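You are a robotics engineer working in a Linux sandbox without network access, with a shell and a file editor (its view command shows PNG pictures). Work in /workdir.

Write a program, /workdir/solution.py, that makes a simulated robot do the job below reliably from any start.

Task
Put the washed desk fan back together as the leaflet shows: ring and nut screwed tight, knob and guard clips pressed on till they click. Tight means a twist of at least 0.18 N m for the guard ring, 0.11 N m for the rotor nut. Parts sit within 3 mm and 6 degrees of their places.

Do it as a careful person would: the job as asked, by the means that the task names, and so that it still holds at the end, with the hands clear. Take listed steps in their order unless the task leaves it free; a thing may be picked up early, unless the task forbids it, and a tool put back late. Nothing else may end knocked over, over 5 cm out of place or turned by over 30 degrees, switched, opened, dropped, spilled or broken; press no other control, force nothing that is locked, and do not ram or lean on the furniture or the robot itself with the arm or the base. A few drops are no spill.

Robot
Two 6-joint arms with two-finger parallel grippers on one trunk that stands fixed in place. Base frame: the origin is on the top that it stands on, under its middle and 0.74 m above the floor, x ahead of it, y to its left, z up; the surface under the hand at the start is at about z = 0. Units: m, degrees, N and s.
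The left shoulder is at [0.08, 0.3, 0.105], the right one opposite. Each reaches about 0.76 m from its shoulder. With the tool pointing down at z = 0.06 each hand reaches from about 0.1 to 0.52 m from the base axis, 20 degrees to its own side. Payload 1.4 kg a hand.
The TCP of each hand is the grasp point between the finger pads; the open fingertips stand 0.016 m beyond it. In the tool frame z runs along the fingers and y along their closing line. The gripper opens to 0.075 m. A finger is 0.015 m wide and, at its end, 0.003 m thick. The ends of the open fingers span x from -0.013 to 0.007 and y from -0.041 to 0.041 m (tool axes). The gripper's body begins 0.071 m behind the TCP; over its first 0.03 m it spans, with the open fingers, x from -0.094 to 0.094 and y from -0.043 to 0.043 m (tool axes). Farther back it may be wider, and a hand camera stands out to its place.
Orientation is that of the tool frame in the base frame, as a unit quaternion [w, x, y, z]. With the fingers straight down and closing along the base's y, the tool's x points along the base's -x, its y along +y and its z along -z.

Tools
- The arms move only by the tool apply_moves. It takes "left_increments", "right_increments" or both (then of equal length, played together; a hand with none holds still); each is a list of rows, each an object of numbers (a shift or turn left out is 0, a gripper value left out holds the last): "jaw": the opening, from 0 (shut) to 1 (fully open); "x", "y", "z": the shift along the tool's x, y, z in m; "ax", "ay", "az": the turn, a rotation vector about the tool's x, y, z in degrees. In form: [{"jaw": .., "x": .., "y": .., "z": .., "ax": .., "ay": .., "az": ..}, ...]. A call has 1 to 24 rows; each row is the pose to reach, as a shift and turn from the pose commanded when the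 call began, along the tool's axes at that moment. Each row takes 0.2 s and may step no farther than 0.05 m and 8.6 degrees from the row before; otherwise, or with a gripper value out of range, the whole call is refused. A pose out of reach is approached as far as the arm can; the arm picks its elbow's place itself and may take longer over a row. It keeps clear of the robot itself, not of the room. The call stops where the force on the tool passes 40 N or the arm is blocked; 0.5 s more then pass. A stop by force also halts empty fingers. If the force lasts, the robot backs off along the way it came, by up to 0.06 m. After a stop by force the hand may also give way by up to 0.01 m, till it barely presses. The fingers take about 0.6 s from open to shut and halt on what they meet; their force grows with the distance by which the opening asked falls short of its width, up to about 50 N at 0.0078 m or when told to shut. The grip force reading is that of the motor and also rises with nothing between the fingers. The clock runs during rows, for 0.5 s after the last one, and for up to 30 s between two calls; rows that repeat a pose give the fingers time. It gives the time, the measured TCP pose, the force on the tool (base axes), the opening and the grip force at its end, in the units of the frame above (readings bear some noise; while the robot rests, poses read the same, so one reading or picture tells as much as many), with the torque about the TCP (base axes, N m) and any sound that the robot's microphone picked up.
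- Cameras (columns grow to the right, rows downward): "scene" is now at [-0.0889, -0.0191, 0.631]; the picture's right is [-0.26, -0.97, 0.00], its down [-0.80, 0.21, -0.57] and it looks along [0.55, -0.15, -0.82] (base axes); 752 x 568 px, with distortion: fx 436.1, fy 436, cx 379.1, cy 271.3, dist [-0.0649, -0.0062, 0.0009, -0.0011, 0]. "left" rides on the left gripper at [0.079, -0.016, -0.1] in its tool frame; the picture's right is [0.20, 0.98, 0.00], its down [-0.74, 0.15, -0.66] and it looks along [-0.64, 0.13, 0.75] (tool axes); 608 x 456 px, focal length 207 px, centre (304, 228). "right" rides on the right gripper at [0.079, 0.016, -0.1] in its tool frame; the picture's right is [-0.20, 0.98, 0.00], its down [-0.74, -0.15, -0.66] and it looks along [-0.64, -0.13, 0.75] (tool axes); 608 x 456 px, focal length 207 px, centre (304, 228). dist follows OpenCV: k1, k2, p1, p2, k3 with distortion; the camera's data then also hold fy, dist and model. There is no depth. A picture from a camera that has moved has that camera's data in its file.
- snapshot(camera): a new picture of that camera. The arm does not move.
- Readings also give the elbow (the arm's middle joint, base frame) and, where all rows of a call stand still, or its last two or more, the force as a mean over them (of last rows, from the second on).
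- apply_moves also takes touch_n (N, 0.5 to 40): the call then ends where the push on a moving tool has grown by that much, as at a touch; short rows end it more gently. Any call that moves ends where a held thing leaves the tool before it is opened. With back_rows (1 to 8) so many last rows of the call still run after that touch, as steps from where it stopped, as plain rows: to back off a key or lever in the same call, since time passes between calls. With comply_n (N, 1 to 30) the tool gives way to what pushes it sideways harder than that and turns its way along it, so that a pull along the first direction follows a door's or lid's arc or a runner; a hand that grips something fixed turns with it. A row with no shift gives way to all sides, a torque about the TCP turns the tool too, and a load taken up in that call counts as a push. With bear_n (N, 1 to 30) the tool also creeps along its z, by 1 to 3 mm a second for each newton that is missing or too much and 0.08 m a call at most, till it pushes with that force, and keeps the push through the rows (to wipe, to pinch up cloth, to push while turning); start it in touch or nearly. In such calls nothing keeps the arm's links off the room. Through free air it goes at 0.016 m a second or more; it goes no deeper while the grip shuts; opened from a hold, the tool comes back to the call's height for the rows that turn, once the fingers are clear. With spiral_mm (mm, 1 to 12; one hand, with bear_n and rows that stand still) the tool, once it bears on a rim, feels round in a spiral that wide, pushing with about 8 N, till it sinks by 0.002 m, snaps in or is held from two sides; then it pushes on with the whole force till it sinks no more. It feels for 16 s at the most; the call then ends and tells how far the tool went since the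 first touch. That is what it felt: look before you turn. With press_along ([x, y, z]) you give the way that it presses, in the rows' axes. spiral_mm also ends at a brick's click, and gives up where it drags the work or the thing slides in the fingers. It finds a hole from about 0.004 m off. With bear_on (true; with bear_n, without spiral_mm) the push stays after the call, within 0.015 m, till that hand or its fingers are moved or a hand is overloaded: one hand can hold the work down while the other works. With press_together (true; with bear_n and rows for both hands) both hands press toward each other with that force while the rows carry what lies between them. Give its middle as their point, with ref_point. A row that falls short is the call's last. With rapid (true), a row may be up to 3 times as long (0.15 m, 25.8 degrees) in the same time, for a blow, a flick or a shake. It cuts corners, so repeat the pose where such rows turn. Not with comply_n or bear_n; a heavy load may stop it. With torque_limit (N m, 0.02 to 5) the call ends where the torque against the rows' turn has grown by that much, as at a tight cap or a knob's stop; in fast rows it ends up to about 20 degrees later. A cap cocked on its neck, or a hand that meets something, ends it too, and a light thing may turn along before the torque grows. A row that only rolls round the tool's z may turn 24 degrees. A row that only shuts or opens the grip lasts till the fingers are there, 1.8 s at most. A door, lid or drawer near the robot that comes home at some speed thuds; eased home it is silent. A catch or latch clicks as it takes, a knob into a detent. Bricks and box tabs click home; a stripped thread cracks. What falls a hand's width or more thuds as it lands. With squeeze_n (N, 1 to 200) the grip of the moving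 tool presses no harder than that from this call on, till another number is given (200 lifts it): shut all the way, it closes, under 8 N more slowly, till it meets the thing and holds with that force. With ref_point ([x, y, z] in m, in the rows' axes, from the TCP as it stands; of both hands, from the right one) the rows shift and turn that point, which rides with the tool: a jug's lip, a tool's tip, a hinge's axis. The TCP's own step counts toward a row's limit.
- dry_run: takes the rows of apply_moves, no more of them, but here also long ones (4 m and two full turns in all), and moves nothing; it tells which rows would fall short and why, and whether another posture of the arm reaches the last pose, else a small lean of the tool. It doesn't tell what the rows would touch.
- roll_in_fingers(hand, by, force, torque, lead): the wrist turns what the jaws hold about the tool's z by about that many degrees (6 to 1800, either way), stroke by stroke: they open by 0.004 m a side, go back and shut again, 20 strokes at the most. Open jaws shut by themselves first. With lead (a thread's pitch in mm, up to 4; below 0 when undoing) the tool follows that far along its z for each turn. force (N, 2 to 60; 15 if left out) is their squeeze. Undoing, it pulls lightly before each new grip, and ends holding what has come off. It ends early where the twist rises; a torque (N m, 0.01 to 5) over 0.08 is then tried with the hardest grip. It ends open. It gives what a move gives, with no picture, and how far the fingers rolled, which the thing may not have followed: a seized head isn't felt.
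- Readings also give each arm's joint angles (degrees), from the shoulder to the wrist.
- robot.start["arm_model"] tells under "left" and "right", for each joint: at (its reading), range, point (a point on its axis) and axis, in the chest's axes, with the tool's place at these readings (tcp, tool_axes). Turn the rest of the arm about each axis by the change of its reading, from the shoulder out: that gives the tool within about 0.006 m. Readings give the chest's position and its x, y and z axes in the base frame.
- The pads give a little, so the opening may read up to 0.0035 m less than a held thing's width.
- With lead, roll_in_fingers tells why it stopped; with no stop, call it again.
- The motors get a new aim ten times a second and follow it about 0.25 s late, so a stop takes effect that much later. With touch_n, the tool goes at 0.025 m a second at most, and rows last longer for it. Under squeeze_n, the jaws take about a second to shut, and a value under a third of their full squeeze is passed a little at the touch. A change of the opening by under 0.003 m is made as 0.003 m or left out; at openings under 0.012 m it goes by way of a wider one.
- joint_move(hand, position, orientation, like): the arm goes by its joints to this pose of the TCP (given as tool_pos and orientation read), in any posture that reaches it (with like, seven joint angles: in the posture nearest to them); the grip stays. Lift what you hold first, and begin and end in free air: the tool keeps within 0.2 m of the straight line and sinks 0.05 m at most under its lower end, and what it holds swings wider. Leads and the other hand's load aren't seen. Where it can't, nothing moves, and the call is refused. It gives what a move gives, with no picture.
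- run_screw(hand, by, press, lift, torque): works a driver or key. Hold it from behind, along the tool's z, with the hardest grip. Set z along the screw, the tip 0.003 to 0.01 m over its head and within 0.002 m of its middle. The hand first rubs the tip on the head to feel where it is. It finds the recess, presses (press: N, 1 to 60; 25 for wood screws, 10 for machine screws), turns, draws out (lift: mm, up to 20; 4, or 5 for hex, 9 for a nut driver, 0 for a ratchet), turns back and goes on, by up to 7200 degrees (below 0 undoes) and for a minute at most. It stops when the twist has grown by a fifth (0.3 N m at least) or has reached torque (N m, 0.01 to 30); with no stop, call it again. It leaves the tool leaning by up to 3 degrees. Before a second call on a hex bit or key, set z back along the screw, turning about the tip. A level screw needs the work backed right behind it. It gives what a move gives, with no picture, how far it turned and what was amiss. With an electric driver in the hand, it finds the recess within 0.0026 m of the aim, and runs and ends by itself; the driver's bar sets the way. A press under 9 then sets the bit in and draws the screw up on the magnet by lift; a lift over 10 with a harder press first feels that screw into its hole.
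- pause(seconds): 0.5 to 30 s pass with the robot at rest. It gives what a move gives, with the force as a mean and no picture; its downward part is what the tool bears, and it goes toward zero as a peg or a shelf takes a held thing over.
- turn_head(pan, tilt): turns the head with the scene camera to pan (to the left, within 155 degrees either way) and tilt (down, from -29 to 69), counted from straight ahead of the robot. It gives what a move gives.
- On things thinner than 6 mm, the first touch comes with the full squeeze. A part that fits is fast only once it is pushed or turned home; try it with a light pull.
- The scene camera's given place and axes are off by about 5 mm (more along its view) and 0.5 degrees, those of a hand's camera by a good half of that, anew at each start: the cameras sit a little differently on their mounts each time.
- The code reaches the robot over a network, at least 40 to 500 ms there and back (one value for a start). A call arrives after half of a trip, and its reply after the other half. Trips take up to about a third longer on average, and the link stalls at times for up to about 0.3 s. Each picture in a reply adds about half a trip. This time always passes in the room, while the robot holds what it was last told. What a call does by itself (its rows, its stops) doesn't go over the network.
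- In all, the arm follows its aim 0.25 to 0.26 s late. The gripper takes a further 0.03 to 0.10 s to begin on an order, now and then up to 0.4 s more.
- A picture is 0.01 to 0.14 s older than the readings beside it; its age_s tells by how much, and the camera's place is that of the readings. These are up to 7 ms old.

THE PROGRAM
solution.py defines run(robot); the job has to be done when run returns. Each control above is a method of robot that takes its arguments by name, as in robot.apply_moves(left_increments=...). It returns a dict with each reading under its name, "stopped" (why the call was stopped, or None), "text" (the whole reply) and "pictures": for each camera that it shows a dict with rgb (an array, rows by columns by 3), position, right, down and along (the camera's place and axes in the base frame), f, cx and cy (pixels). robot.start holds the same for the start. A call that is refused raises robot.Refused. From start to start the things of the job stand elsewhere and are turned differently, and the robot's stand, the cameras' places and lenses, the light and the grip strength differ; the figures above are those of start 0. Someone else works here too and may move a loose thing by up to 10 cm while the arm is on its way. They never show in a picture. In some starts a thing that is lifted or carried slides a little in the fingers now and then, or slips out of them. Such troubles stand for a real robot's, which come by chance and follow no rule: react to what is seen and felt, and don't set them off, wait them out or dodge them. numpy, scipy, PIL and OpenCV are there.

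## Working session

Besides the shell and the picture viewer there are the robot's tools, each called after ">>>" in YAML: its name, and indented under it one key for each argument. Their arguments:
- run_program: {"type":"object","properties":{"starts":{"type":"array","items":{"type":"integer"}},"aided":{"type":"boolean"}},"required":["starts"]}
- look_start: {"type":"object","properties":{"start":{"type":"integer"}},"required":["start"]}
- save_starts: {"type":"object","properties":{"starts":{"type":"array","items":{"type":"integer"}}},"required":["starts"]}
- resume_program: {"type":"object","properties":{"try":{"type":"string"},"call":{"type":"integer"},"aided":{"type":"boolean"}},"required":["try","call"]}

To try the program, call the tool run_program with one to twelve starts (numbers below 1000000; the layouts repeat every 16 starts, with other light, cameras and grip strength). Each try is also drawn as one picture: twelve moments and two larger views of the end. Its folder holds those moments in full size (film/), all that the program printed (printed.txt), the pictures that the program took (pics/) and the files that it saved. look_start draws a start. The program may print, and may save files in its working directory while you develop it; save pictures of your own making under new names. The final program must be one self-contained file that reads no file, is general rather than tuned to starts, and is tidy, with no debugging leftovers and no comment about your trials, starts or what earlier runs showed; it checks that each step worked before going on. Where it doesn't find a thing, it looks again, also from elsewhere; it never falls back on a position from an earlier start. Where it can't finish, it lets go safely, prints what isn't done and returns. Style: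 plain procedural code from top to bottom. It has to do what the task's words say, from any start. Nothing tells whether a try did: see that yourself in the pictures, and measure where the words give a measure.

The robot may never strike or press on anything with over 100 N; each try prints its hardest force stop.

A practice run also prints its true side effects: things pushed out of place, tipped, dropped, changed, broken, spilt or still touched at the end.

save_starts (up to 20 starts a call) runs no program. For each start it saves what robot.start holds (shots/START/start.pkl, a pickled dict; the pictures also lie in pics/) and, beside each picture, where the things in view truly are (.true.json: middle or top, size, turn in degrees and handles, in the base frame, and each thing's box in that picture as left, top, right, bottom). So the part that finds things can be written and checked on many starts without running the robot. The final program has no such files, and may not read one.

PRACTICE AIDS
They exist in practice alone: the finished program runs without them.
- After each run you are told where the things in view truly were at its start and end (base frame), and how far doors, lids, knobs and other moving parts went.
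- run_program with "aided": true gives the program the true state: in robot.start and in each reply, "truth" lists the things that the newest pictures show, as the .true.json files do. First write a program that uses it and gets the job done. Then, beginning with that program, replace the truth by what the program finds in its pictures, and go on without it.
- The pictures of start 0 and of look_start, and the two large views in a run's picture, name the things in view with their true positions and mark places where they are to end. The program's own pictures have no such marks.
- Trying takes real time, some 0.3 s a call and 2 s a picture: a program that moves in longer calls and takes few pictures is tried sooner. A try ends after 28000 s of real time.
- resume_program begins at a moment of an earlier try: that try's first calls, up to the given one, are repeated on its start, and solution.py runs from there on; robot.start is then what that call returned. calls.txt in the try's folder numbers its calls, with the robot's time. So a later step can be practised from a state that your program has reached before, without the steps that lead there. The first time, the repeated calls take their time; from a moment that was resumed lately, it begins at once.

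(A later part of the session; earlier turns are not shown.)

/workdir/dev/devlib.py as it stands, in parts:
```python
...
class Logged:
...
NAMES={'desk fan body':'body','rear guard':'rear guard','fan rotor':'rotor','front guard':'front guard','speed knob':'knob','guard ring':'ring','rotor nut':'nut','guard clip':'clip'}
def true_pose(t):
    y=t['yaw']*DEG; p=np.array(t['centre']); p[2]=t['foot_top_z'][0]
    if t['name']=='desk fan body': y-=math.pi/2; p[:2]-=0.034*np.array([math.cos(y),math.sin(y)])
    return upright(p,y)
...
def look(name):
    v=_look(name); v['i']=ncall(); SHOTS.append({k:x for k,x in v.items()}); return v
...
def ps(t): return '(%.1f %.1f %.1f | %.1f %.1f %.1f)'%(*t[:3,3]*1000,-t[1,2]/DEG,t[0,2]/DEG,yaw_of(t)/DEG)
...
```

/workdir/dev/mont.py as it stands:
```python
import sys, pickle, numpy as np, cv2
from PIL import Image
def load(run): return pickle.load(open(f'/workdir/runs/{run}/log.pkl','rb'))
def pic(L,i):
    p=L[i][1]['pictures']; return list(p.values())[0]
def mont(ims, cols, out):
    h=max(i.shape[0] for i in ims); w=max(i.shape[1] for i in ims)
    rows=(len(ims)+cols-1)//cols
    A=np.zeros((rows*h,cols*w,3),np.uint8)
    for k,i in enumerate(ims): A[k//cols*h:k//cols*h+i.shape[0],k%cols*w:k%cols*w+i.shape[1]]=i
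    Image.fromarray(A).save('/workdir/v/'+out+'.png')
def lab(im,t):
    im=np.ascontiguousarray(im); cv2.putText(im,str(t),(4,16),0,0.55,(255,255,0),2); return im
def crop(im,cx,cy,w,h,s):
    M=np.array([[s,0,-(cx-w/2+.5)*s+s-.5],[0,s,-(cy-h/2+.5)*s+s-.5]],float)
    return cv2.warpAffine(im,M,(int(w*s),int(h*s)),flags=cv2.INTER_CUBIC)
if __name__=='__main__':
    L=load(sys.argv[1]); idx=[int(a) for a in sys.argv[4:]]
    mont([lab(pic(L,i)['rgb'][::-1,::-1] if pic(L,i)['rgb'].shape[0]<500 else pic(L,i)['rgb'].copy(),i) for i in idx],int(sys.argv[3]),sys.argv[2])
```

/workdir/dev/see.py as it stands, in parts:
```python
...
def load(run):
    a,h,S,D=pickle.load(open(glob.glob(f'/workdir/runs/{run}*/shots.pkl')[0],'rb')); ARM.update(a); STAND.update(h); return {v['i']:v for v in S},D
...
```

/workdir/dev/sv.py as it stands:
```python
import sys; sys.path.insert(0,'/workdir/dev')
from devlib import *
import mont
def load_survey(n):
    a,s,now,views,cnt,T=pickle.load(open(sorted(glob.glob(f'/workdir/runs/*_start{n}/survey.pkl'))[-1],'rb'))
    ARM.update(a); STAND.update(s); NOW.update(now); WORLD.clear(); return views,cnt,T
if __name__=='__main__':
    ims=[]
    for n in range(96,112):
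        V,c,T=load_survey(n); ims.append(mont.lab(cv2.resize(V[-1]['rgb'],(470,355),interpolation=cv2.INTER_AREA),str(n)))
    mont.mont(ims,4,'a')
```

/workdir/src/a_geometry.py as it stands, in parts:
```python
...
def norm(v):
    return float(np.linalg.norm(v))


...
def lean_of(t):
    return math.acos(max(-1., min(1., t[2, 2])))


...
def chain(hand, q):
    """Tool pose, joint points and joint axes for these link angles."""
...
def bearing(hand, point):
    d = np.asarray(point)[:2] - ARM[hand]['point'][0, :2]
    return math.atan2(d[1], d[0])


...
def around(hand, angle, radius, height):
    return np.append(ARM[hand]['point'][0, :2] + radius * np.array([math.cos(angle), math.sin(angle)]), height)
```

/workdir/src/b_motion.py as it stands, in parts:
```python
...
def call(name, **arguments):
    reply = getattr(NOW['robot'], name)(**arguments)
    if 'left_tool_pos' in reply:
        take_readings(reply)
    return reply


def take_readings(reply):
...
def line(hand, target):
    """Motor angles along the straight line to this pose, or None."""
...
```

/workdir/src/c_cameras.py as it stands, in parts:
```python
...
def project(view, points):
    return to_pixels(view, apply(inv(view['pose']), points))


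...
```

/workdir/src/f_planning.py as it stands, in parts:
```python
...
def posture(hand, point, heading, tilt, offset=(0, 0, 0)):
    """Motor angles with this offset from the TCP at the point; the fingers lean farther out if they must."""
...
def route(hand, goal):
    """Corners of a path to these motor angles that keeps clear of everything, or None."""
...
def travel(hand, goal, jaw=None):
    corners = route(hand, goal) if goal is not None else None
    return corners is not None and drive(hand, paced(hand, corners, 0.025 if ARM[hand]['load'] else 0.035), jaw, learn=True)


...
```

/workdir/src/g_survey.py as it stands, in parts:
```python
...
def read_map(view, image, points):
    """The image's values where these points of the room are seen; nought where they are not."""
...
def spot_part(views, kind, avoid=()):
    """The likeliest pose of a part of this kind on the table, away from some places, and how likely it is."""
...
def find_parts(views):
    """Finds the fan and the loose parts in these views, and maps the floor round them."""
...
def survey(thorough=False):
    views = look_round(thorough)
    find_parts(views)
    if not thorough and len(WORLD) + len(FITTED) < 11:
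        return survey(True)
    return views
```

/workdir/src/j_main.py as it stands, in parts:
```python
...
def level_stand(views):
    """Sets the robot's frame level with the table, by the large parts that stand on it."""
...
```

```bash
cd /workdir; cat > dev/t_sv.py <<'E'
import sys; sys.path.insert(0,'dev')
from sv import *
for n in (map(int,sys.argv[1:]) if sys.argv[1:] else (112,113,114,115,116,122,126,127)):
    V,cal,T=load_survey(n); t0=time.time(); NOW['mistaken']=[]; FITTED.clear()
    quick=[V[k] for k in (1,3,6,8,12)]
    find_parts(quick); pairs=level_stand(cal)
    for v in V: v['pose']=STAND['pose']@v['pose']
    print(n,len(V),len(cal),'stand',ps(STAND['pose']),[(round(lean_of(STAND['pose']@t)/DEG,1), round((STAND['pose']@t)[2,3]*1e3,1)) for i,t in pairs])
    for views in (quick,V):
        WORLD.clear(); find_parts(views); out=[]
        for it in WORLD:
            kind=it['kind']; m=it['merit']
            tt=[true_pose(t) for t in T if NAMES.get(t['name'])==kind]
            tp=min(tt,key=lambda p:norm(p[:2,3]-it['pose'][:2,3])); d=norm(tp[:2,3]-it['pose'][:2,3])*1e3; f=SHAPES[kind]['folds']
            out.append('%s %.2f %.0f%s'%(kind[:2],m,d,'' if abs(tp[2,3]-it['pose'][2,3])<0.0035 else '!z'))
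        print('   %.0fs'%(time.time()-t0),'|'.join(out), 'next %.2f'%spot_part(views,'clip')[1])
E
python dev/t_sv.py; python - <<'E'
import sys; sys.path.insert(0,'/workdir/dev')
from sv import *
ims=[]
for n in (115,122):
    V,cal,T=load_survey(n); C=pickle.load(open(f'/workdir/runs/032_start{n}/close.pkl','rb'))
    L=[np.array(t['centre']) for t in T if t.get('tilt',0)>30]; print([(t['centre'],t['yaw'],t['tilt']) for t in T if t.get('tilt',0)>30],len(C))
    for v in C:
        c=min(L,key=lambda c:norm(project(v,c)-[304,228])); p=project(v,c)
        ims.append(mont.crop(v['rgb'],p[0],p[1],50,50,4)[::-1,::-1])
mont.mont(ims,6,'a')
E
```

```text
112 13 17 stand (0.0 0.0 -3.0 | 0.0 -0.3 -0.0) [(0.1, np.float64(0.2)), (0.0, np.float64(4.6)), (0.1, np.float64(5.0))]
   7s bo 0.74 4|fr 0.46 6|re 0.70 1|ro 0.68 6|ri 0.84 2|nu 0.73 1|kn 0.76 6|cl 0.88 3|cl 0.81 5|cl 0.75 4|cl 0.68 5 next 0.47
   15s bo 0.77 7|fr 0.57 6|re 0.75 1|ro 0.75 3|ri 0.88 2|nu 0.88 2|kn 0.91 4|cl 0.91 0|cl 0.86 2|cl 0.86 5|cl 0.79 5 next 0.47
113 13 19 stand (0.0 0.0 -0.4 | -0.0 -0.7 -0.0) [(0.1, np.float64(0.0)), (2.3, np.float64(5.8)), (0.0, np.float64(4.9))]
   7s bo 0.75 2|fr 0.68 2|re 0.52 3|ro 0.73 8|ri 0.87 4|nu 0.81 1|kn 0.77 2|cl 0.80 2|cl 0.77 2|cl 0.76 6|cl 0.73 6 next 0.46
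   14s bo 0.78 2|fr 0.64 2|re 0.61 5|ro 0.77 8|ri 0.85 1|nu 0.88 1|kn 0.78 2|cl 0.92 4|cl 0.90 2|cl 0.87 4|cl 0.79 6 next 0.50
114 13 19 stand (0.0 0.0 -2.3 | 0.2 -0.6 0.0) [(0.2, np.float64(0.3)), (0.1, np.float64(4.7)), (0.1, np.float64(5.0))]
   7s bo 0.79 1|fr 0.62 6|re 0.61 2|ro 0.81 4|ri 0.85 1|nu 0.87 2|kn 0.74 1|cl 0.87 1|cl 0.83 1|cl 0.73 6|cl 0.72 4 next 0.46
   14s bo 0.82 4|fr 0.60 6|re 0.73 2|ro 0.81 5|ri 0.90 1|nu 0.92 2|kn 0.81 3|cl 0.93 1|cl 0.90 2|cl 0.80 8|cl 0.78 8 next 0.40
115 13 19 stand (0.0 0.0 0.8 | -0.1 -0.5 0.0) [(0.2, np.float64(-1.3)), (0.0, np.float64(5.0)), (0.2, np.float64(5.9))]
   7s bo 0.69 4|fr 0.63 6|re 0.68 4|ro 0.84 2|ri 0.86 5|nu 0.85 4|kn 0.86 3|cl 0.88 4|cl 0.87 3|cl 0.79 1|cl 0.77 4 next 0.42
   14s bo 0.77 4|fr 0.63 6|re 0.69 4|ro 0.87 6|ri 0.89 5|nu 0.93 2|kn 0.81 3|cl 0.91 6|cl 0.90 3|cl 0.84 4|cl 0.81 1 next 0.55
[([0.202, 0.264, 0.007], 85.0, 87)] 2
[([0.239, -0.654, 0.007], -174.0, 87), ([0.276, -0.658, 0.007], -1.0, 87)] 12Traceback (most recent call last):
  File "/workdir/dev/t_sv.py", line 5, in <module>
    quick=[V[k] for k in (1,3,6,8,12)]
           ~^^^
IndexError: list index out of range
```

View /workdir/v/a.png

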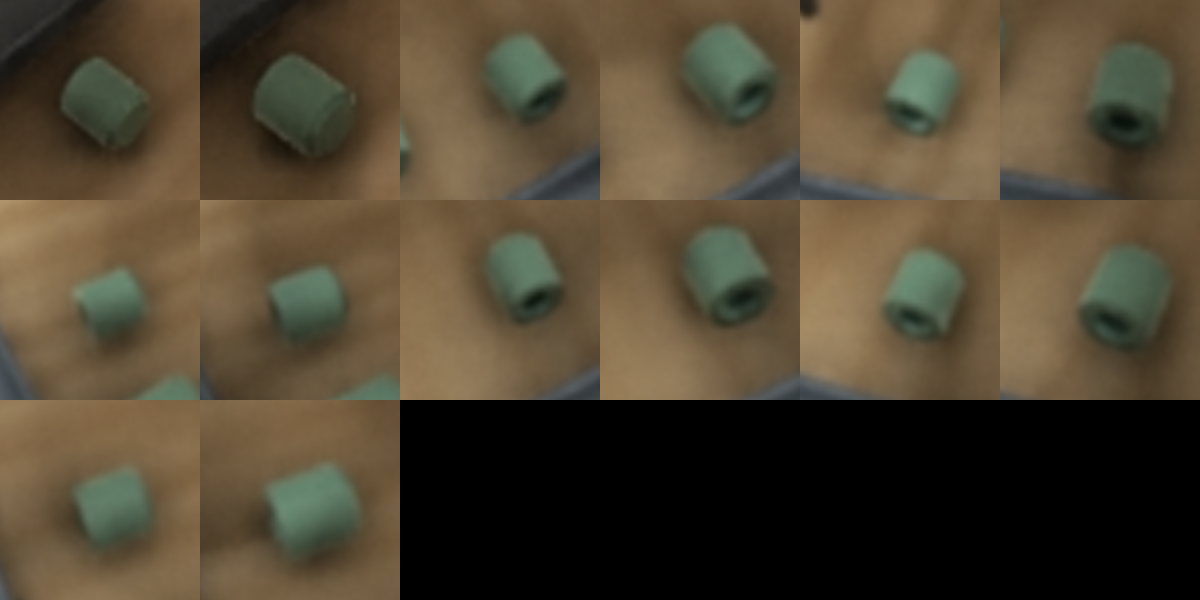

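```bash
cd /workdir; python - <<'E'
import sys; sys.path.insert(0,'/workdir/dev')
from sv import *
V,cal,T=load_survey(115); h='left'; c=np.array([0.202,0.264,0.007])
for yaw in (-0.8,0,0.8):
    for off in ((0.005,0,0.085),(0.04,0,0.085),(0.07,0,0.085)):
        q=posture(h,c,bearing(h,c)+yaw,0.25,off); print(yaw,off,None if q is None else (q/DEG, route(h,q) is not None))
V,cal,T=load_survey(116)
for v in V:
    if v['name']!='scene': print(v['name'],v['arms'][v['name']][0]/DEG)
for hand,side in zip(HANDS,(1,-1)):
    for a in np.radians((-40,-15,20,50,80))*side:
        q=posture(hand,around(hand,a,0.2,0.24),a,0.2); print(hand,None if q is None else q/DEG)
E
tail -n 32 runs/032_start116/calls.txt | cut -c1-150 | grep -v snapshot
```

```text
-0.8 (0.005, 0, 0.085) (array([  9.98, -36.56, 135.3 ,  69.26,  79.07, -48.85]), True)
-0.8 (0.04, 0, 0.085) (array([ 19.96, -31.  , 131.09,  66.12,  80.85, -38.87]), True)
-0.8 (0.07, 0, 0.085) (array([ 26.17, -25.63, 126.73,  64.16,  82.09, -32.72]), True)
0 (0.005, 0, 0.085) (array([ 14.79, -39.47, 136.63,  65.79,  90.18,   0.89]), True)
0 (0.04, 0, 0.085) (array([ 14.69, -30.77, 131.19,  62.49,  90.16,   0.79]), True)
0 (0.07, 0, 0.085) (array([ 14.63, -23.76, 125.83,  60.81,  90.14,   0.73]), True)
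0.8 (0.005, 0, 0.085) (array([ 19.55, -36.46, 135.26,  69.37, 101.2 ,  50.62]), True)
0.8 (0.04, 0, 0.085) (array([  9.43, -31.  , 131.09,  66.25,  99.43,  40.49]), True)
0.8 (0.07, 0, 0.085) (array([  3.11, -25.69, 126.77,  64.29,  98.18,  34.22]), True)
left [ 42.57 -17.41  91.11  84.38  88.89   2.9 ]
left [ 16.25 -18.59  91.54  85.01  88.92   0.3 ]
left [-20.82 -18.39  91.5   84.68  88.2   -1.49]
left [-52.62 -17.5   90.48  84.64  87.82  -2.69]
left [-83.8  -16.89  90.13  84.17  87.3   -3.6 ]
right [ 39.38 -18.76  93.3   84.08  90.62  -1.5 ]
right [ 13.91 -19.24  92.79  84.78  89.61  -0.72]
right [-20.67 -18.79  92.82  84.59  90.59  -1.97]
right [-49.83 -19.38  92.73  84.81  87.5   -2.  ]
left [ 42.49 -17.68  90.83  84.57  89.33   2.26]
left [ 16.23 -18.33  91.25  84.79  88.95   1.06]
left [-21.04 -18.52  91.37  84.85  88.27  -1.11]
left [-52.81 -17.99  91.03  84.67  87.73  -2.79]
left [-83.84 -16.96  90.35  84.33  87.43  -3.77]
right [ 39.75 -19.2   92.9   84.68  90.11  -1.13]
right [ 14.51 -19.16  92.88  84.66  90.02  -1.36]
right [-20.73 -19.01  92.79  84.61  89.94  -1.59]
right [-50.79 -18.84  92.68  84.54  89.92  -1.65]
right [-80.71 -18.66  92.57  84.47  89.95  -1.57]
39 67.3 s turn_head
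41 69.3 s turn_head
43 82.5 s apply_moves
45 85.4 s apply_moves
47 88.4 s apply_moves
49 91.5 s apply_moves
51 94.5 s apply_moves
53 97.2 s apply_moves
54 102.2 s apply_moves
56 105.1 s apply_moves
58 108.2 s apply_moves
60 111.4 s apply_moves
62 113.5 s apply_moves
63 115.6 s apply_moves
64 117.4 s turn_head
66 119.7 s turn_head
68 121.7 s turn_head
```

```bash
cd /workdir; cat > solution.py <<'E'
import sys
sys.path.insert(0, '/workdir/dev')
from devlib import *
def run(robot):
    a,s,now,views,cal,T=pickle.load(open('/workdir/runs/032_start115/survey.pkl','rb'))
    ARM.update(a); STAND.update(s); NOW.update(now); NOW['robot']=Logged(robot)
    close=[]; c=np.array([0.202,0.264,0.007]); h='left'
    for yaw in (-0.8,0,0.8):
        for off in ((0.005,0,0.085),(0.04,0,0.085)):
            q=posture(h,c,bearing(h,c)+yaw,0.25,off)
            if travel(h,q): close.append(look(h))
            else: print(yaw,off,(ARM[h]['q']-q)/DEG,NOW['reply']['stopped'],NOW['reply']['text'][:420])
    for c in ([0.329,0.165,0.013],[0.245,0.217,0.013],[0.407,0.185,0.015]):
        for yaw in (-0.8,0,0.8):
            if travel(h,posture(h,np.array(c),bearing(h,c)+yaw,0.25,(0.005,0,0.085))): close.append(look(h))
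            else: print(c,yaw,NOW['reply']['text'][:200])
    pickle.dump(close,open('close.pkl','wb'))
E
```

```text
(no output)
```

>>> resume_program:
  try: "032_start115"
  call: 79

```text
start 115: the program ran to its end; ended at 179 s after 29 calls; force stops 0; side effects: none; picture: runs/033_start115/film.png
truly, at the start (base frame, m): desk fan body middle [0.422, -0.052, 0.084], turned -90.0 degrees; rear guard middle [0.376, 0.378, 0.036], turned -179.0 degrees; fan rotor middle [0.304, -0.279, 0.02], turned -55.0 degrees; front guard middle [0.447, -0.432, 0.029], turned -90.0 degrees; speed knob middle [0.245, 0.217, 0.013], turned -8.0 degrees; guard ring middle [0.475, 0.165, 0.011], turned -90.0 degrees; rotor nut middle [0.407, 0.185, 0.015], turned -52.0 degrees; guard clip middle [0.202, 0.264, 0.007], turned 85.0 degrees; guard clip middle [0.329, 0.165, 0.013], turned 155.0 degrees; guard clip middle [0.464, -0.311, 0.013], turned 121.0 degrees; guard clip middle [0.327, -0.431, 0.013], turned -129.0 degrees; left fan tray middle [0.385, 0.275, 0.006], turned -90.0 degrees; right fan tray middle [0.385, -0.365, 0.006], turned -90.0 degrees; daisy t-shirt middle [0.332, 0.587, 0.044], its own corners (two of the hem, then the upper outer ends) [[0.34, 0.493, 0.003], [0.314, 0.597, 0.002], [0.461, 0.506, 0.012], [0.273, 0.518, 0.001]], the middle of its top edge [0.364, 0.697, 0.005], 12% lying open; desk fan leaflet middle [0.647, -0.045, 0.133], turned -90.0 degrees
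truly, at the end (base frame, m): desk fan body middle [0.422, -0.052, 0.084], turned -90.0 degrees; rear guard middle [0.376, 0.378, 0.036], turned -179.0 degrees; fan rotor middle [0.304, -0.279, 0.02], turned -55.0 degrees; front guard middle [0.447, -0.432, 0.029], turned -90.0 degrees; speed knob middle [0.245, 0.217, 0.013], turned -8.0 degrees; guard ring middle [0.475, 0.165, 0.011], turned -90.0 degrees; rotor nut middle [0.407, 0.185, 0.015], turned -52.0 degrees; guard clip middle [0.202, 0.264, 0.007], turned 85.0 degrees; guard clip middle [0.329, 0.165, 0.013], turned 155.0 degrees; guard clip middle [0.464, -0.311, 0.013], turned 121.0 degrees; guard clip middle [0.327, -0.431, 0.013], turned -129.0 degrees; left fan tray middle [0.385, 0.275, 0.006], turned -90.0 degrees; desk fan leaflet middle [0.647, -0.045, 0.133], turned -90.0 degrees; right fan tray middle [0.385, -0.365, 0.006], turned -90.0 degrees; daisy t-shirt middle [0.332, 0.587, 0.044], its own corners (two of the hem, then the upper outer ends) [[0.34, 0.493, 0.003], [0.314, 0.597, 0.002], [0.461, 0.506, 0.012], [0.273, 0.518, 0.001]], the middle of its top edge [0.364, 0.697, 0.005], 12% lying open
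0 (0.005, 0, 0.085) [  2.93   4.8   -2.91   0.22  -5.5  -23.32] None clock: 138.1
left_tool_pos: [0.1977, 0.2574, 0.0995]
left_orientation: [0.131, 0.346, 0.928, -0.041]
left_ft_force: [1.5, -2.0, 1.8]
left_wrist_torque: [0.01, 0.03, -0.04]
left_finger_gap: 0.075
left_grip_force: 0.0
left_joint angles: [17.7, -34.7, 0.0, 133.7, 66.0, 84.7, -22.4]
left_elbow: [-0.064, 0.34, 0.3222]
left hand out of reach, approached as far as the arm can: row 5 (row 5: the arm would meet the robot's bo
```

```bash
cd /workdir; cat runs/033_start115/printed.txt | cut -c1-300; python - <<'E'
import sys; sys.path.insert(0,'/workdir/dev')
from sv import *
V,cal,T=load_survey(115); h='left'
for k in ('at','range','point','axis'): print(k); print(ARM[h][k]*(1/DEG if k in('at','range') else 1000 if k=='point' else 1))
for q in ([14.8,-39.5,136.6,65.8,90,0],[17.7,-34.7,133.7,66,84.7,-22.4],[10,-36.6,135.3,69.3,79,-49]):
    t,p,a=chain(h,np.radians(q)); print(p.round(3).tolist(), t[:3,3]*1e3, (t@ARM[h]['camera'])[:3,3]*1e3)
E
```

```text
0 (0.005, 0, 0.085) [  2.93   4.8   -2.91   0.22  -5.5  -23.32] None clock: 138.1
left_tool_pos: [0.1977, 0.2574, 0.0995]
left_orientation: [0.131, 0.346, 0.928, -0.041]
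left_ft_force: [1.5, -2.0, 1.8]
left_wrist_torque: [0.01, 0.03, -0.04]
left_finger_gap: 0.075
left_grip_force: 0.0
left_joint angles: [17.7, -34.7, 0.0, 133.7, 66.0, 84.7, -22.4]
left_elbow: [-0.064, 0.34, 0.3222]
left hand out of reach, approached as far as the arm can: row 5 (row 5: the arm would meet the robot's bo
at
[ 0.48 25.32 75.18 80.11 89.61  0.53]
range
[[-148.  173.]
 [ -88.  118.]
 [   2.  175.]
 [ -88.   88.]
 [   2.  178.]
 [-118.  118.]]
point
[[ 60.  300.   64.2]
 [ 80.  299.8 105.1]
 [192.9 298.9 343.8]
 [444.7 296.7 358.1]
 [483.4 296.4 283.7]
 [443.6 296.5 248.8]]
axis
[[ 0.    0.   -1.  ]
 [ 0.01  1.    0.  ]
 [ 0.01  1.    0.  ]
 [ 0.01  1.    0.  ]
 [ 1.   -0.01 -0.01]
 [ 0.01  0.01  1.  ]]
[[0.06, 0.3, 0.064], [0.079, 0.295, 0.105], [-0.083, 0.338, 0.309], [0.159, 0.274, 0.338], [0.217, 0.259, 0.279], [0.19, 0.266, 0.234]] [186.84 266.46  95.46] [ 81.38 276.95 167.63]
[[0.06, 0.3, 0.064], [0.079, 0.294, 0.105], [-0.064, 0.34, 0.322], [0.175, 0.263, 0.343], [0.23, 0.246, 0.282], [0.201, 0.251, 0.238]] [197.76 257.41  99.64] [107.87 310.91 173.78]
[[0.06, 0.3, 0.064], [0.08, 0.296, 0.105], [-0.075, 0.324, 0.317], [0.172, 0.28, 0.339], [0.225, 0.271, 0.275], [0.193, 0.27, 0.233]] [194.33 277.16  95.04] [125.73 356.87 168.4 ]
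```

View /workdir/runs/033_start115/film.png

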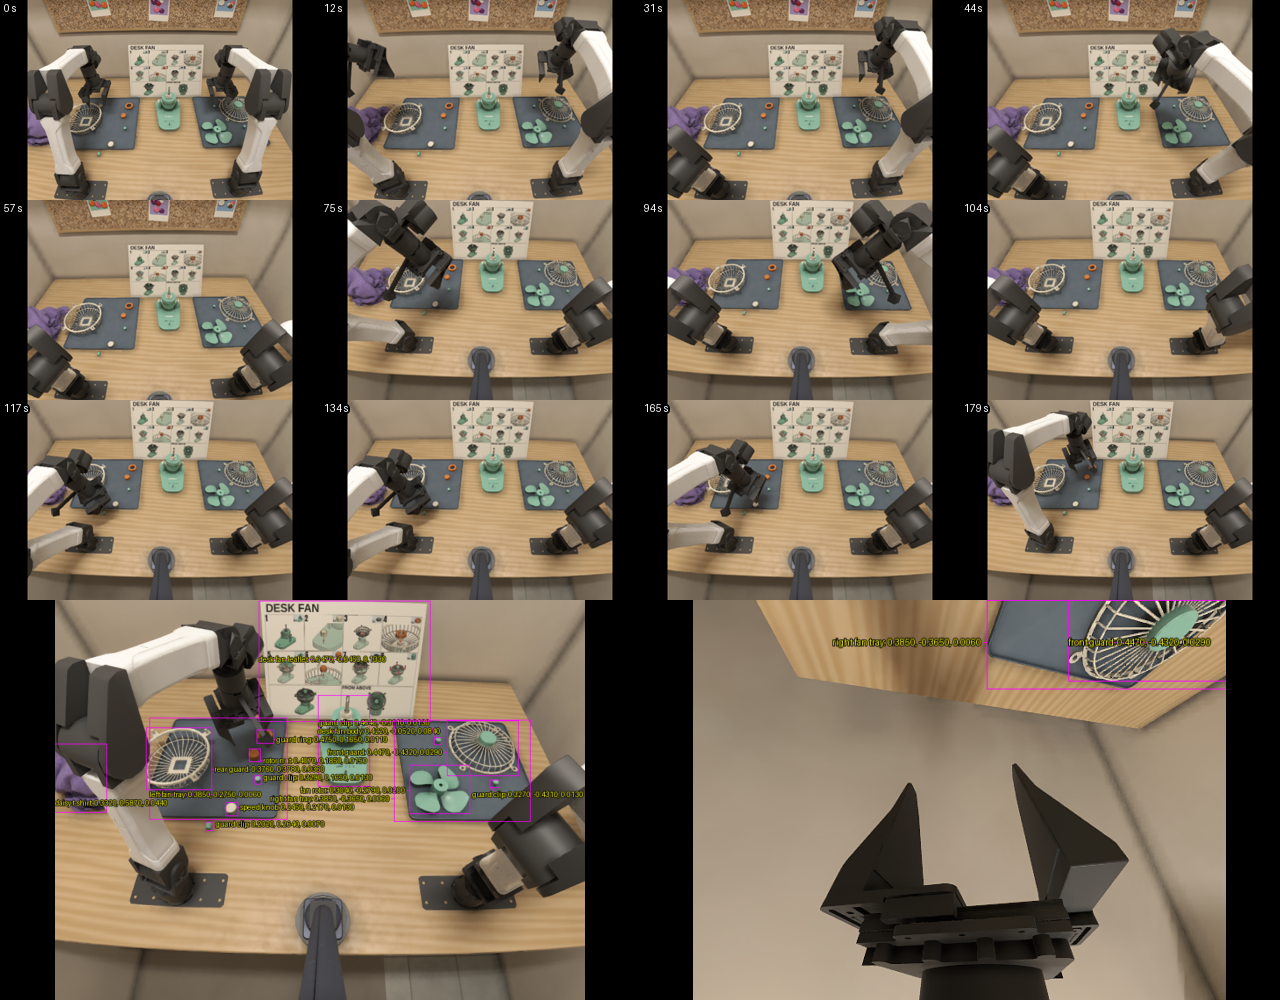

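```bash
cd /workdir; cat > solution.py <<'E'
import sys
sys.path.insert(0, '/workdir/dev')
from devlib import *
def run(robot):
    a,s,now,views,cal,T=pickle.load(open('/workdir/runs/032_start116/survey.pkl','rb'))
    ARM.update(a); STAND.update(s); NOW.update(now); NOW['robot']=Logged(robot); take_readings(robot.start)
    h='right'; ARM[h]['aim']=ARM[h]['q']; a=-80*DEG
    print(travel(h, posture(h, around(h, a, 0.2, 0.24), a, 0.2)), NOW['reply']['stopped'], [l for l in NOW['reply']['text'].split('\n') if 'left_' not in l])
    look(h); call('turn_head',pan=-70,tilt=45); look('scene')
E
```

```text
(no output)
```

>>> resume_program:
  try: "032_start116"
  call: 61

```text
start 116: the program ran to its end; ended at 116 s after 4 calls; force stops 0; side effects: none; picture: runs/034_start116/film.png
truly, at the start (base frame, m): desk fan body middle [0.391, 0.175, 0.084], turned 87.0 degrees; rear guard middle [0.42, 0.571, 0.036], turned 18.0 degrees; fan rotor middle [0.304, -0.079, 0.02], turned -55.0 degrees; front guard middle [0.447, -0.232, 0.029], turned -90.0 degrees; speed knob middle [0.27, 0.328, 0.013], turned 0.0 degrees; guard ring middle [0.451, 0.375, 0.011], turned -16.0 degrees; rotor nut middle [0.344, 0.414, 0.015], turned -117.0 degrees; guard clip middle [0.245, 0.544, 0.013], turned -123.0 degrees; guard clip middle [0.304, 0.321, 0.013], turned 86.0 degrees; guard clip middle [0.211, -0.231, 0.008], turned -179.0 degrees; guard clip middle [0.517, -0.113, 0.013], turned 96.0 degrees; right fan tray middle [0.385, -0.165, 0.006], turned -90.0 degrees; left fan tray middle [0.385, 0.475, 0.006], turned -90.0 degrees; desk fan leaflet middle [0.647, 0.155, 0.133], turned -90.0 degrees
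truly, at the end (base frame, m): desk fan body middle [0.391, 0.175, 0.084], turned 87.0 degrees; rear guard middle [0.42, 0.571, 0.036], turned 18.0 degrees; fan rotor middle [0.304, -0.079, 0.02], turned -55.0 degrees; front guard middle [0.447, -0.232, 0.029], turned -90.0 degrees; speed knob middle [0.27, 0.328, 0.013], turned 0.0 degrees; guard ring middle [0.451, 0.375, 0.011], turned -16.0 degrees; rotor nut middle [0.344, 0.414, 0.015], turned -117.0 degrees; guard clip middle [0.304, 0.321, 0.013], turned 86.0 degrees; guard clip middle [0.211, -0.231, 0.008], turned -179.0 degrees; guard clip middle [0.517, -0.113, 0.013], turned 96.0 degrees; left fan tray middle [0.385, 0.475, 0.006], turned -90.0 degrees; daisy t-shirt middle [0.332, 0.787, 0.044], its own corners (two of the hem, then the upper outer ends) [[0.34, 0.693, 0.003], [0.314, 0.797, 0.002], [0.461, 0.706, 0.012], [0.273, 0.718, 0.001]], the middle of its top edge [0.364, 0.897, 0.005], 12% lying open; right fan tray middle [0.385, -0.165, 0.006], turned -90.0 degrees
False stopped in row 6 (right hand): the arm was blocked (hand on something outside); the commanded pose is now the measured one ['clock: 113.5', 'right_tool_pos: [0.1639, -0.4403, 0.2456]', 'right_orientation: [0.18, 0.473, 0.862, -0.017]', 'right_ft_force: [0.1, 0.6, 1.1]', 'right_wrist_torque: [0.09, -0.01, 0.05]', 'right_finger_gap: 0.075', 'right_grip_force: 0.1', 'right_joint angles: [-61.9, -21.2, 0.0, 92.8, 89.7, 80.4, -2.9]', 'right_elbow: [0.024, -0.2331, 0.3508]', "right joints allow a turn about the tool's z of: [0.0, 0.0]", 'the right forearm leant on something, up to 28 N', 'chest position: [0.0, -0.0001, 0.1051]', 'chest axes: [[1.0, 0.0, 0.0], [0.0, 1.0, 0.0], [0.0, 0.0, 1.0]]', 'head pan, tilt: [0.0, 58.1]', 'stops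 so far: 1', 'stopped in row 6 (right hand): the arm was blocked (hand on something outside); the commanded pose is now the measured one']
```

View /workdir/runs/034_start116/film.png

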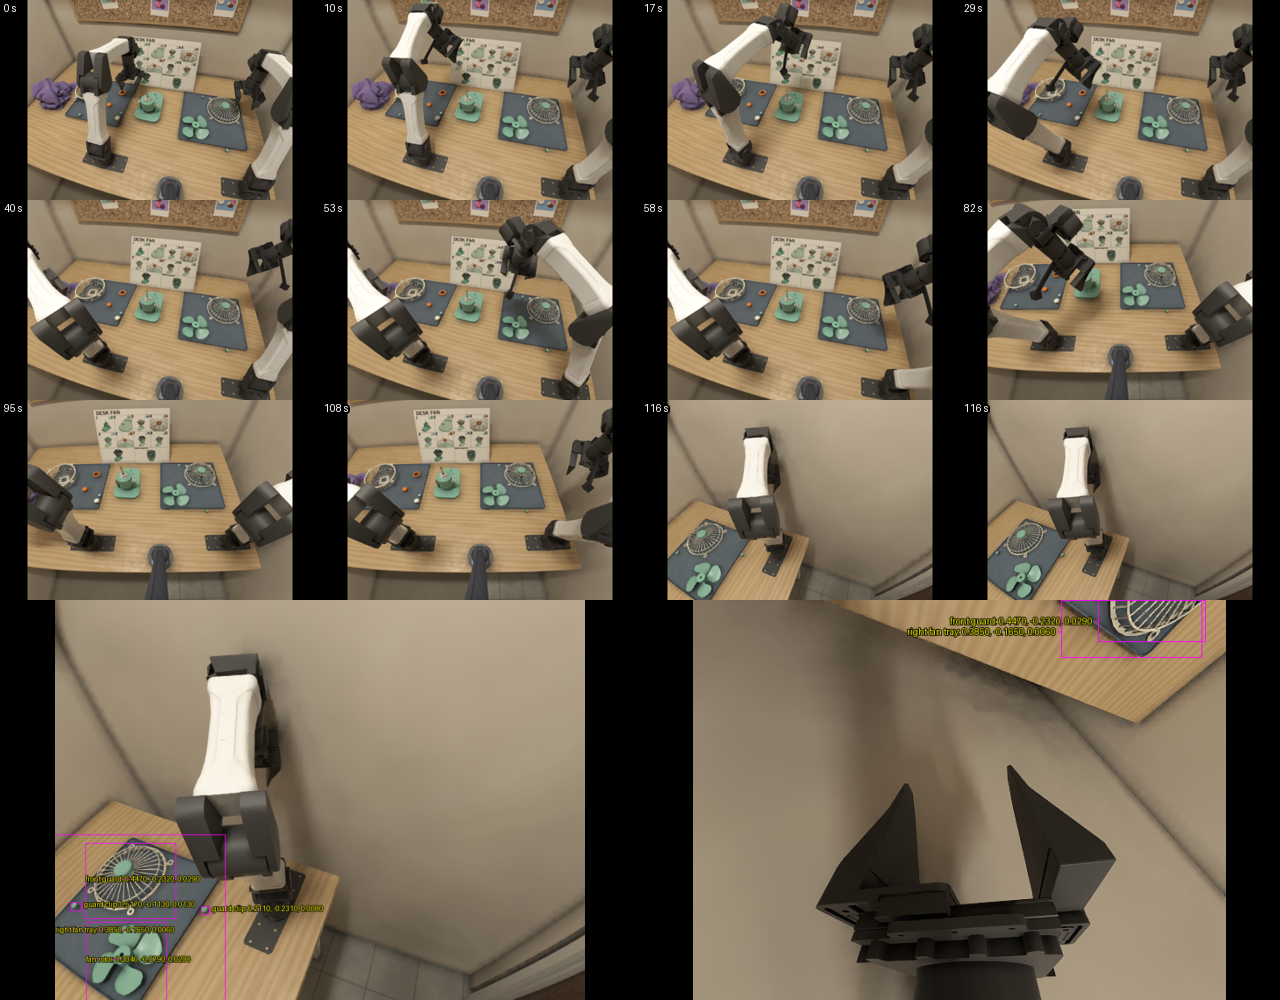

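```bash
cd /workdir; python - <<'E'
import pickle,numpy as np
for n in range(16):
    s=pickle.load(open(f'shots/{n}/start.pkl','rb')); print(n,s['left_tool_pos'],s['right_tool_pos'],s['head pan, tilt'])
E
```

```text
0 [0.3967, 0.2962, 0.1149] [0.1882, -0.6237, 0.1185] [-15.0, 55.5]
1 [0.3969, 0.2961, 0.1152] [0.3972, -0.2958, 0.1206] [-11.8, 48.1]
2 [0.3974, 0.2956, 0.1141] [0.3987, -0.2964, 0.1201] [-10.9, 51.5]
3 [0.3985, 0.2957, 0.1183] [0.3965, -0.2973, 0.1224] [-0.1, 51.8]
4 [0.398, 0.2957, 0.1102] [0.3973, -0.296, 0.1204] [10.1, 57.9]
5 [0.3958, 0.296, 0.1258] [0.3985, -0.2961, 0.1264] [8.5, 54.1]
6 [0.3984, 0.2968, 0.1169] [0.3958, -0.296, 0.1228] [-10.7, 50.4]
7 [0.3981, 0.2954, 0.1179] [0.3992, -0.2962, 0.1267] [10.9, 56.8]
8 [0.3953, 0.296, 0.1139] [0.3983, -0.2965, 0.1203] [-8.2, 55.4]
9 [0.3962, 0.2961, 0.1158] [0.3968, -0.296, 0.1218] [-1.9, 55.3]
10 [0.3963, 0.2958, 0.1149] [0.398, -0.2957, 0.1206] [-12.2, 46.7]
11 [0.3966, 0.2959, 0.1158] [0.3973, -0.2957, 0.1216] [-10.3, 54.2]
12 [0.3979, 0.2959, 0.1143] [0.3976, -0.2958, 0.1206] [2.5, 48.0]
13 [0.3975, 0.296, 0.1154] [0.3975, -0.296, 0.1205] [5.4, 47.0]
14 [0.3968, 0.2957, 0.1156] [0.3975, -0.2962, 0.1204] [7.1, 46.8]
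15 [0.395, 0.2961, 0.122] [0.3971, -0.296, 0.125] [-1.1, 51.7]
```

```bash
cd /workdir; python - <<'E'
import sys; sys.path.insert(0,'/workdir/dev')
from sv import *
# rectify scene views onto the back wall plane candidates and the table plane
ims=[]
for n,g in ((116,0.155),(112,-0.195)):
    V,cal,T=load_survey(n)
    S=[v for v in V if v['name']=='scene']
    if n==116:
        seer,mark,seen=None,None,None
    ys=np.arange(1.3,-1.1,-0.004)+g; zs=np.arange(0.4,-0.02,-0.004)
    leaf=[t for t in T if 'leaf' in t['name']]; print(leaf)
    xw=0.73 if n==116 else 0.68
    P=np.stack(np.broadcast_arrays(xw,ys[None,:],zs[:,None]),-1)
    for v in ([V[0],V[2],V[5],V[7]]+S[:2]):
        im=read_map(v,v['rgb'],P).astype(np.uint8).copy()
        for y in np.arange(-1.0,1.3,0.1): x=int((1.3-y)/0.004); cv2.line(im,(x,0),(x,8 if abs(y*10)%5>0.1 and abs(y*10)%5<4.9 else 20),(255,255,0),1)
        ims.append(im)
mont.mont(ims,2,'a')
E
```

```text
[{'name': 'desk fan leaflet', 'centre': [0.647, 0.155, 0.133], 'size': [0.42, 0.193, 0.265], 'yaw': -90.0, 'tilt': 0, 'foot_top_z': [0.0, 0.265]}]
[{'name': 'desk fan leaflet', 'centre': [0.597, -0.195, 0.133], 'size': [0.42, 0.193, 0.265], 'yaw': -90.0, 'tilt': 0, 'foot_top_z': [0.0, 0.265]}]
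```

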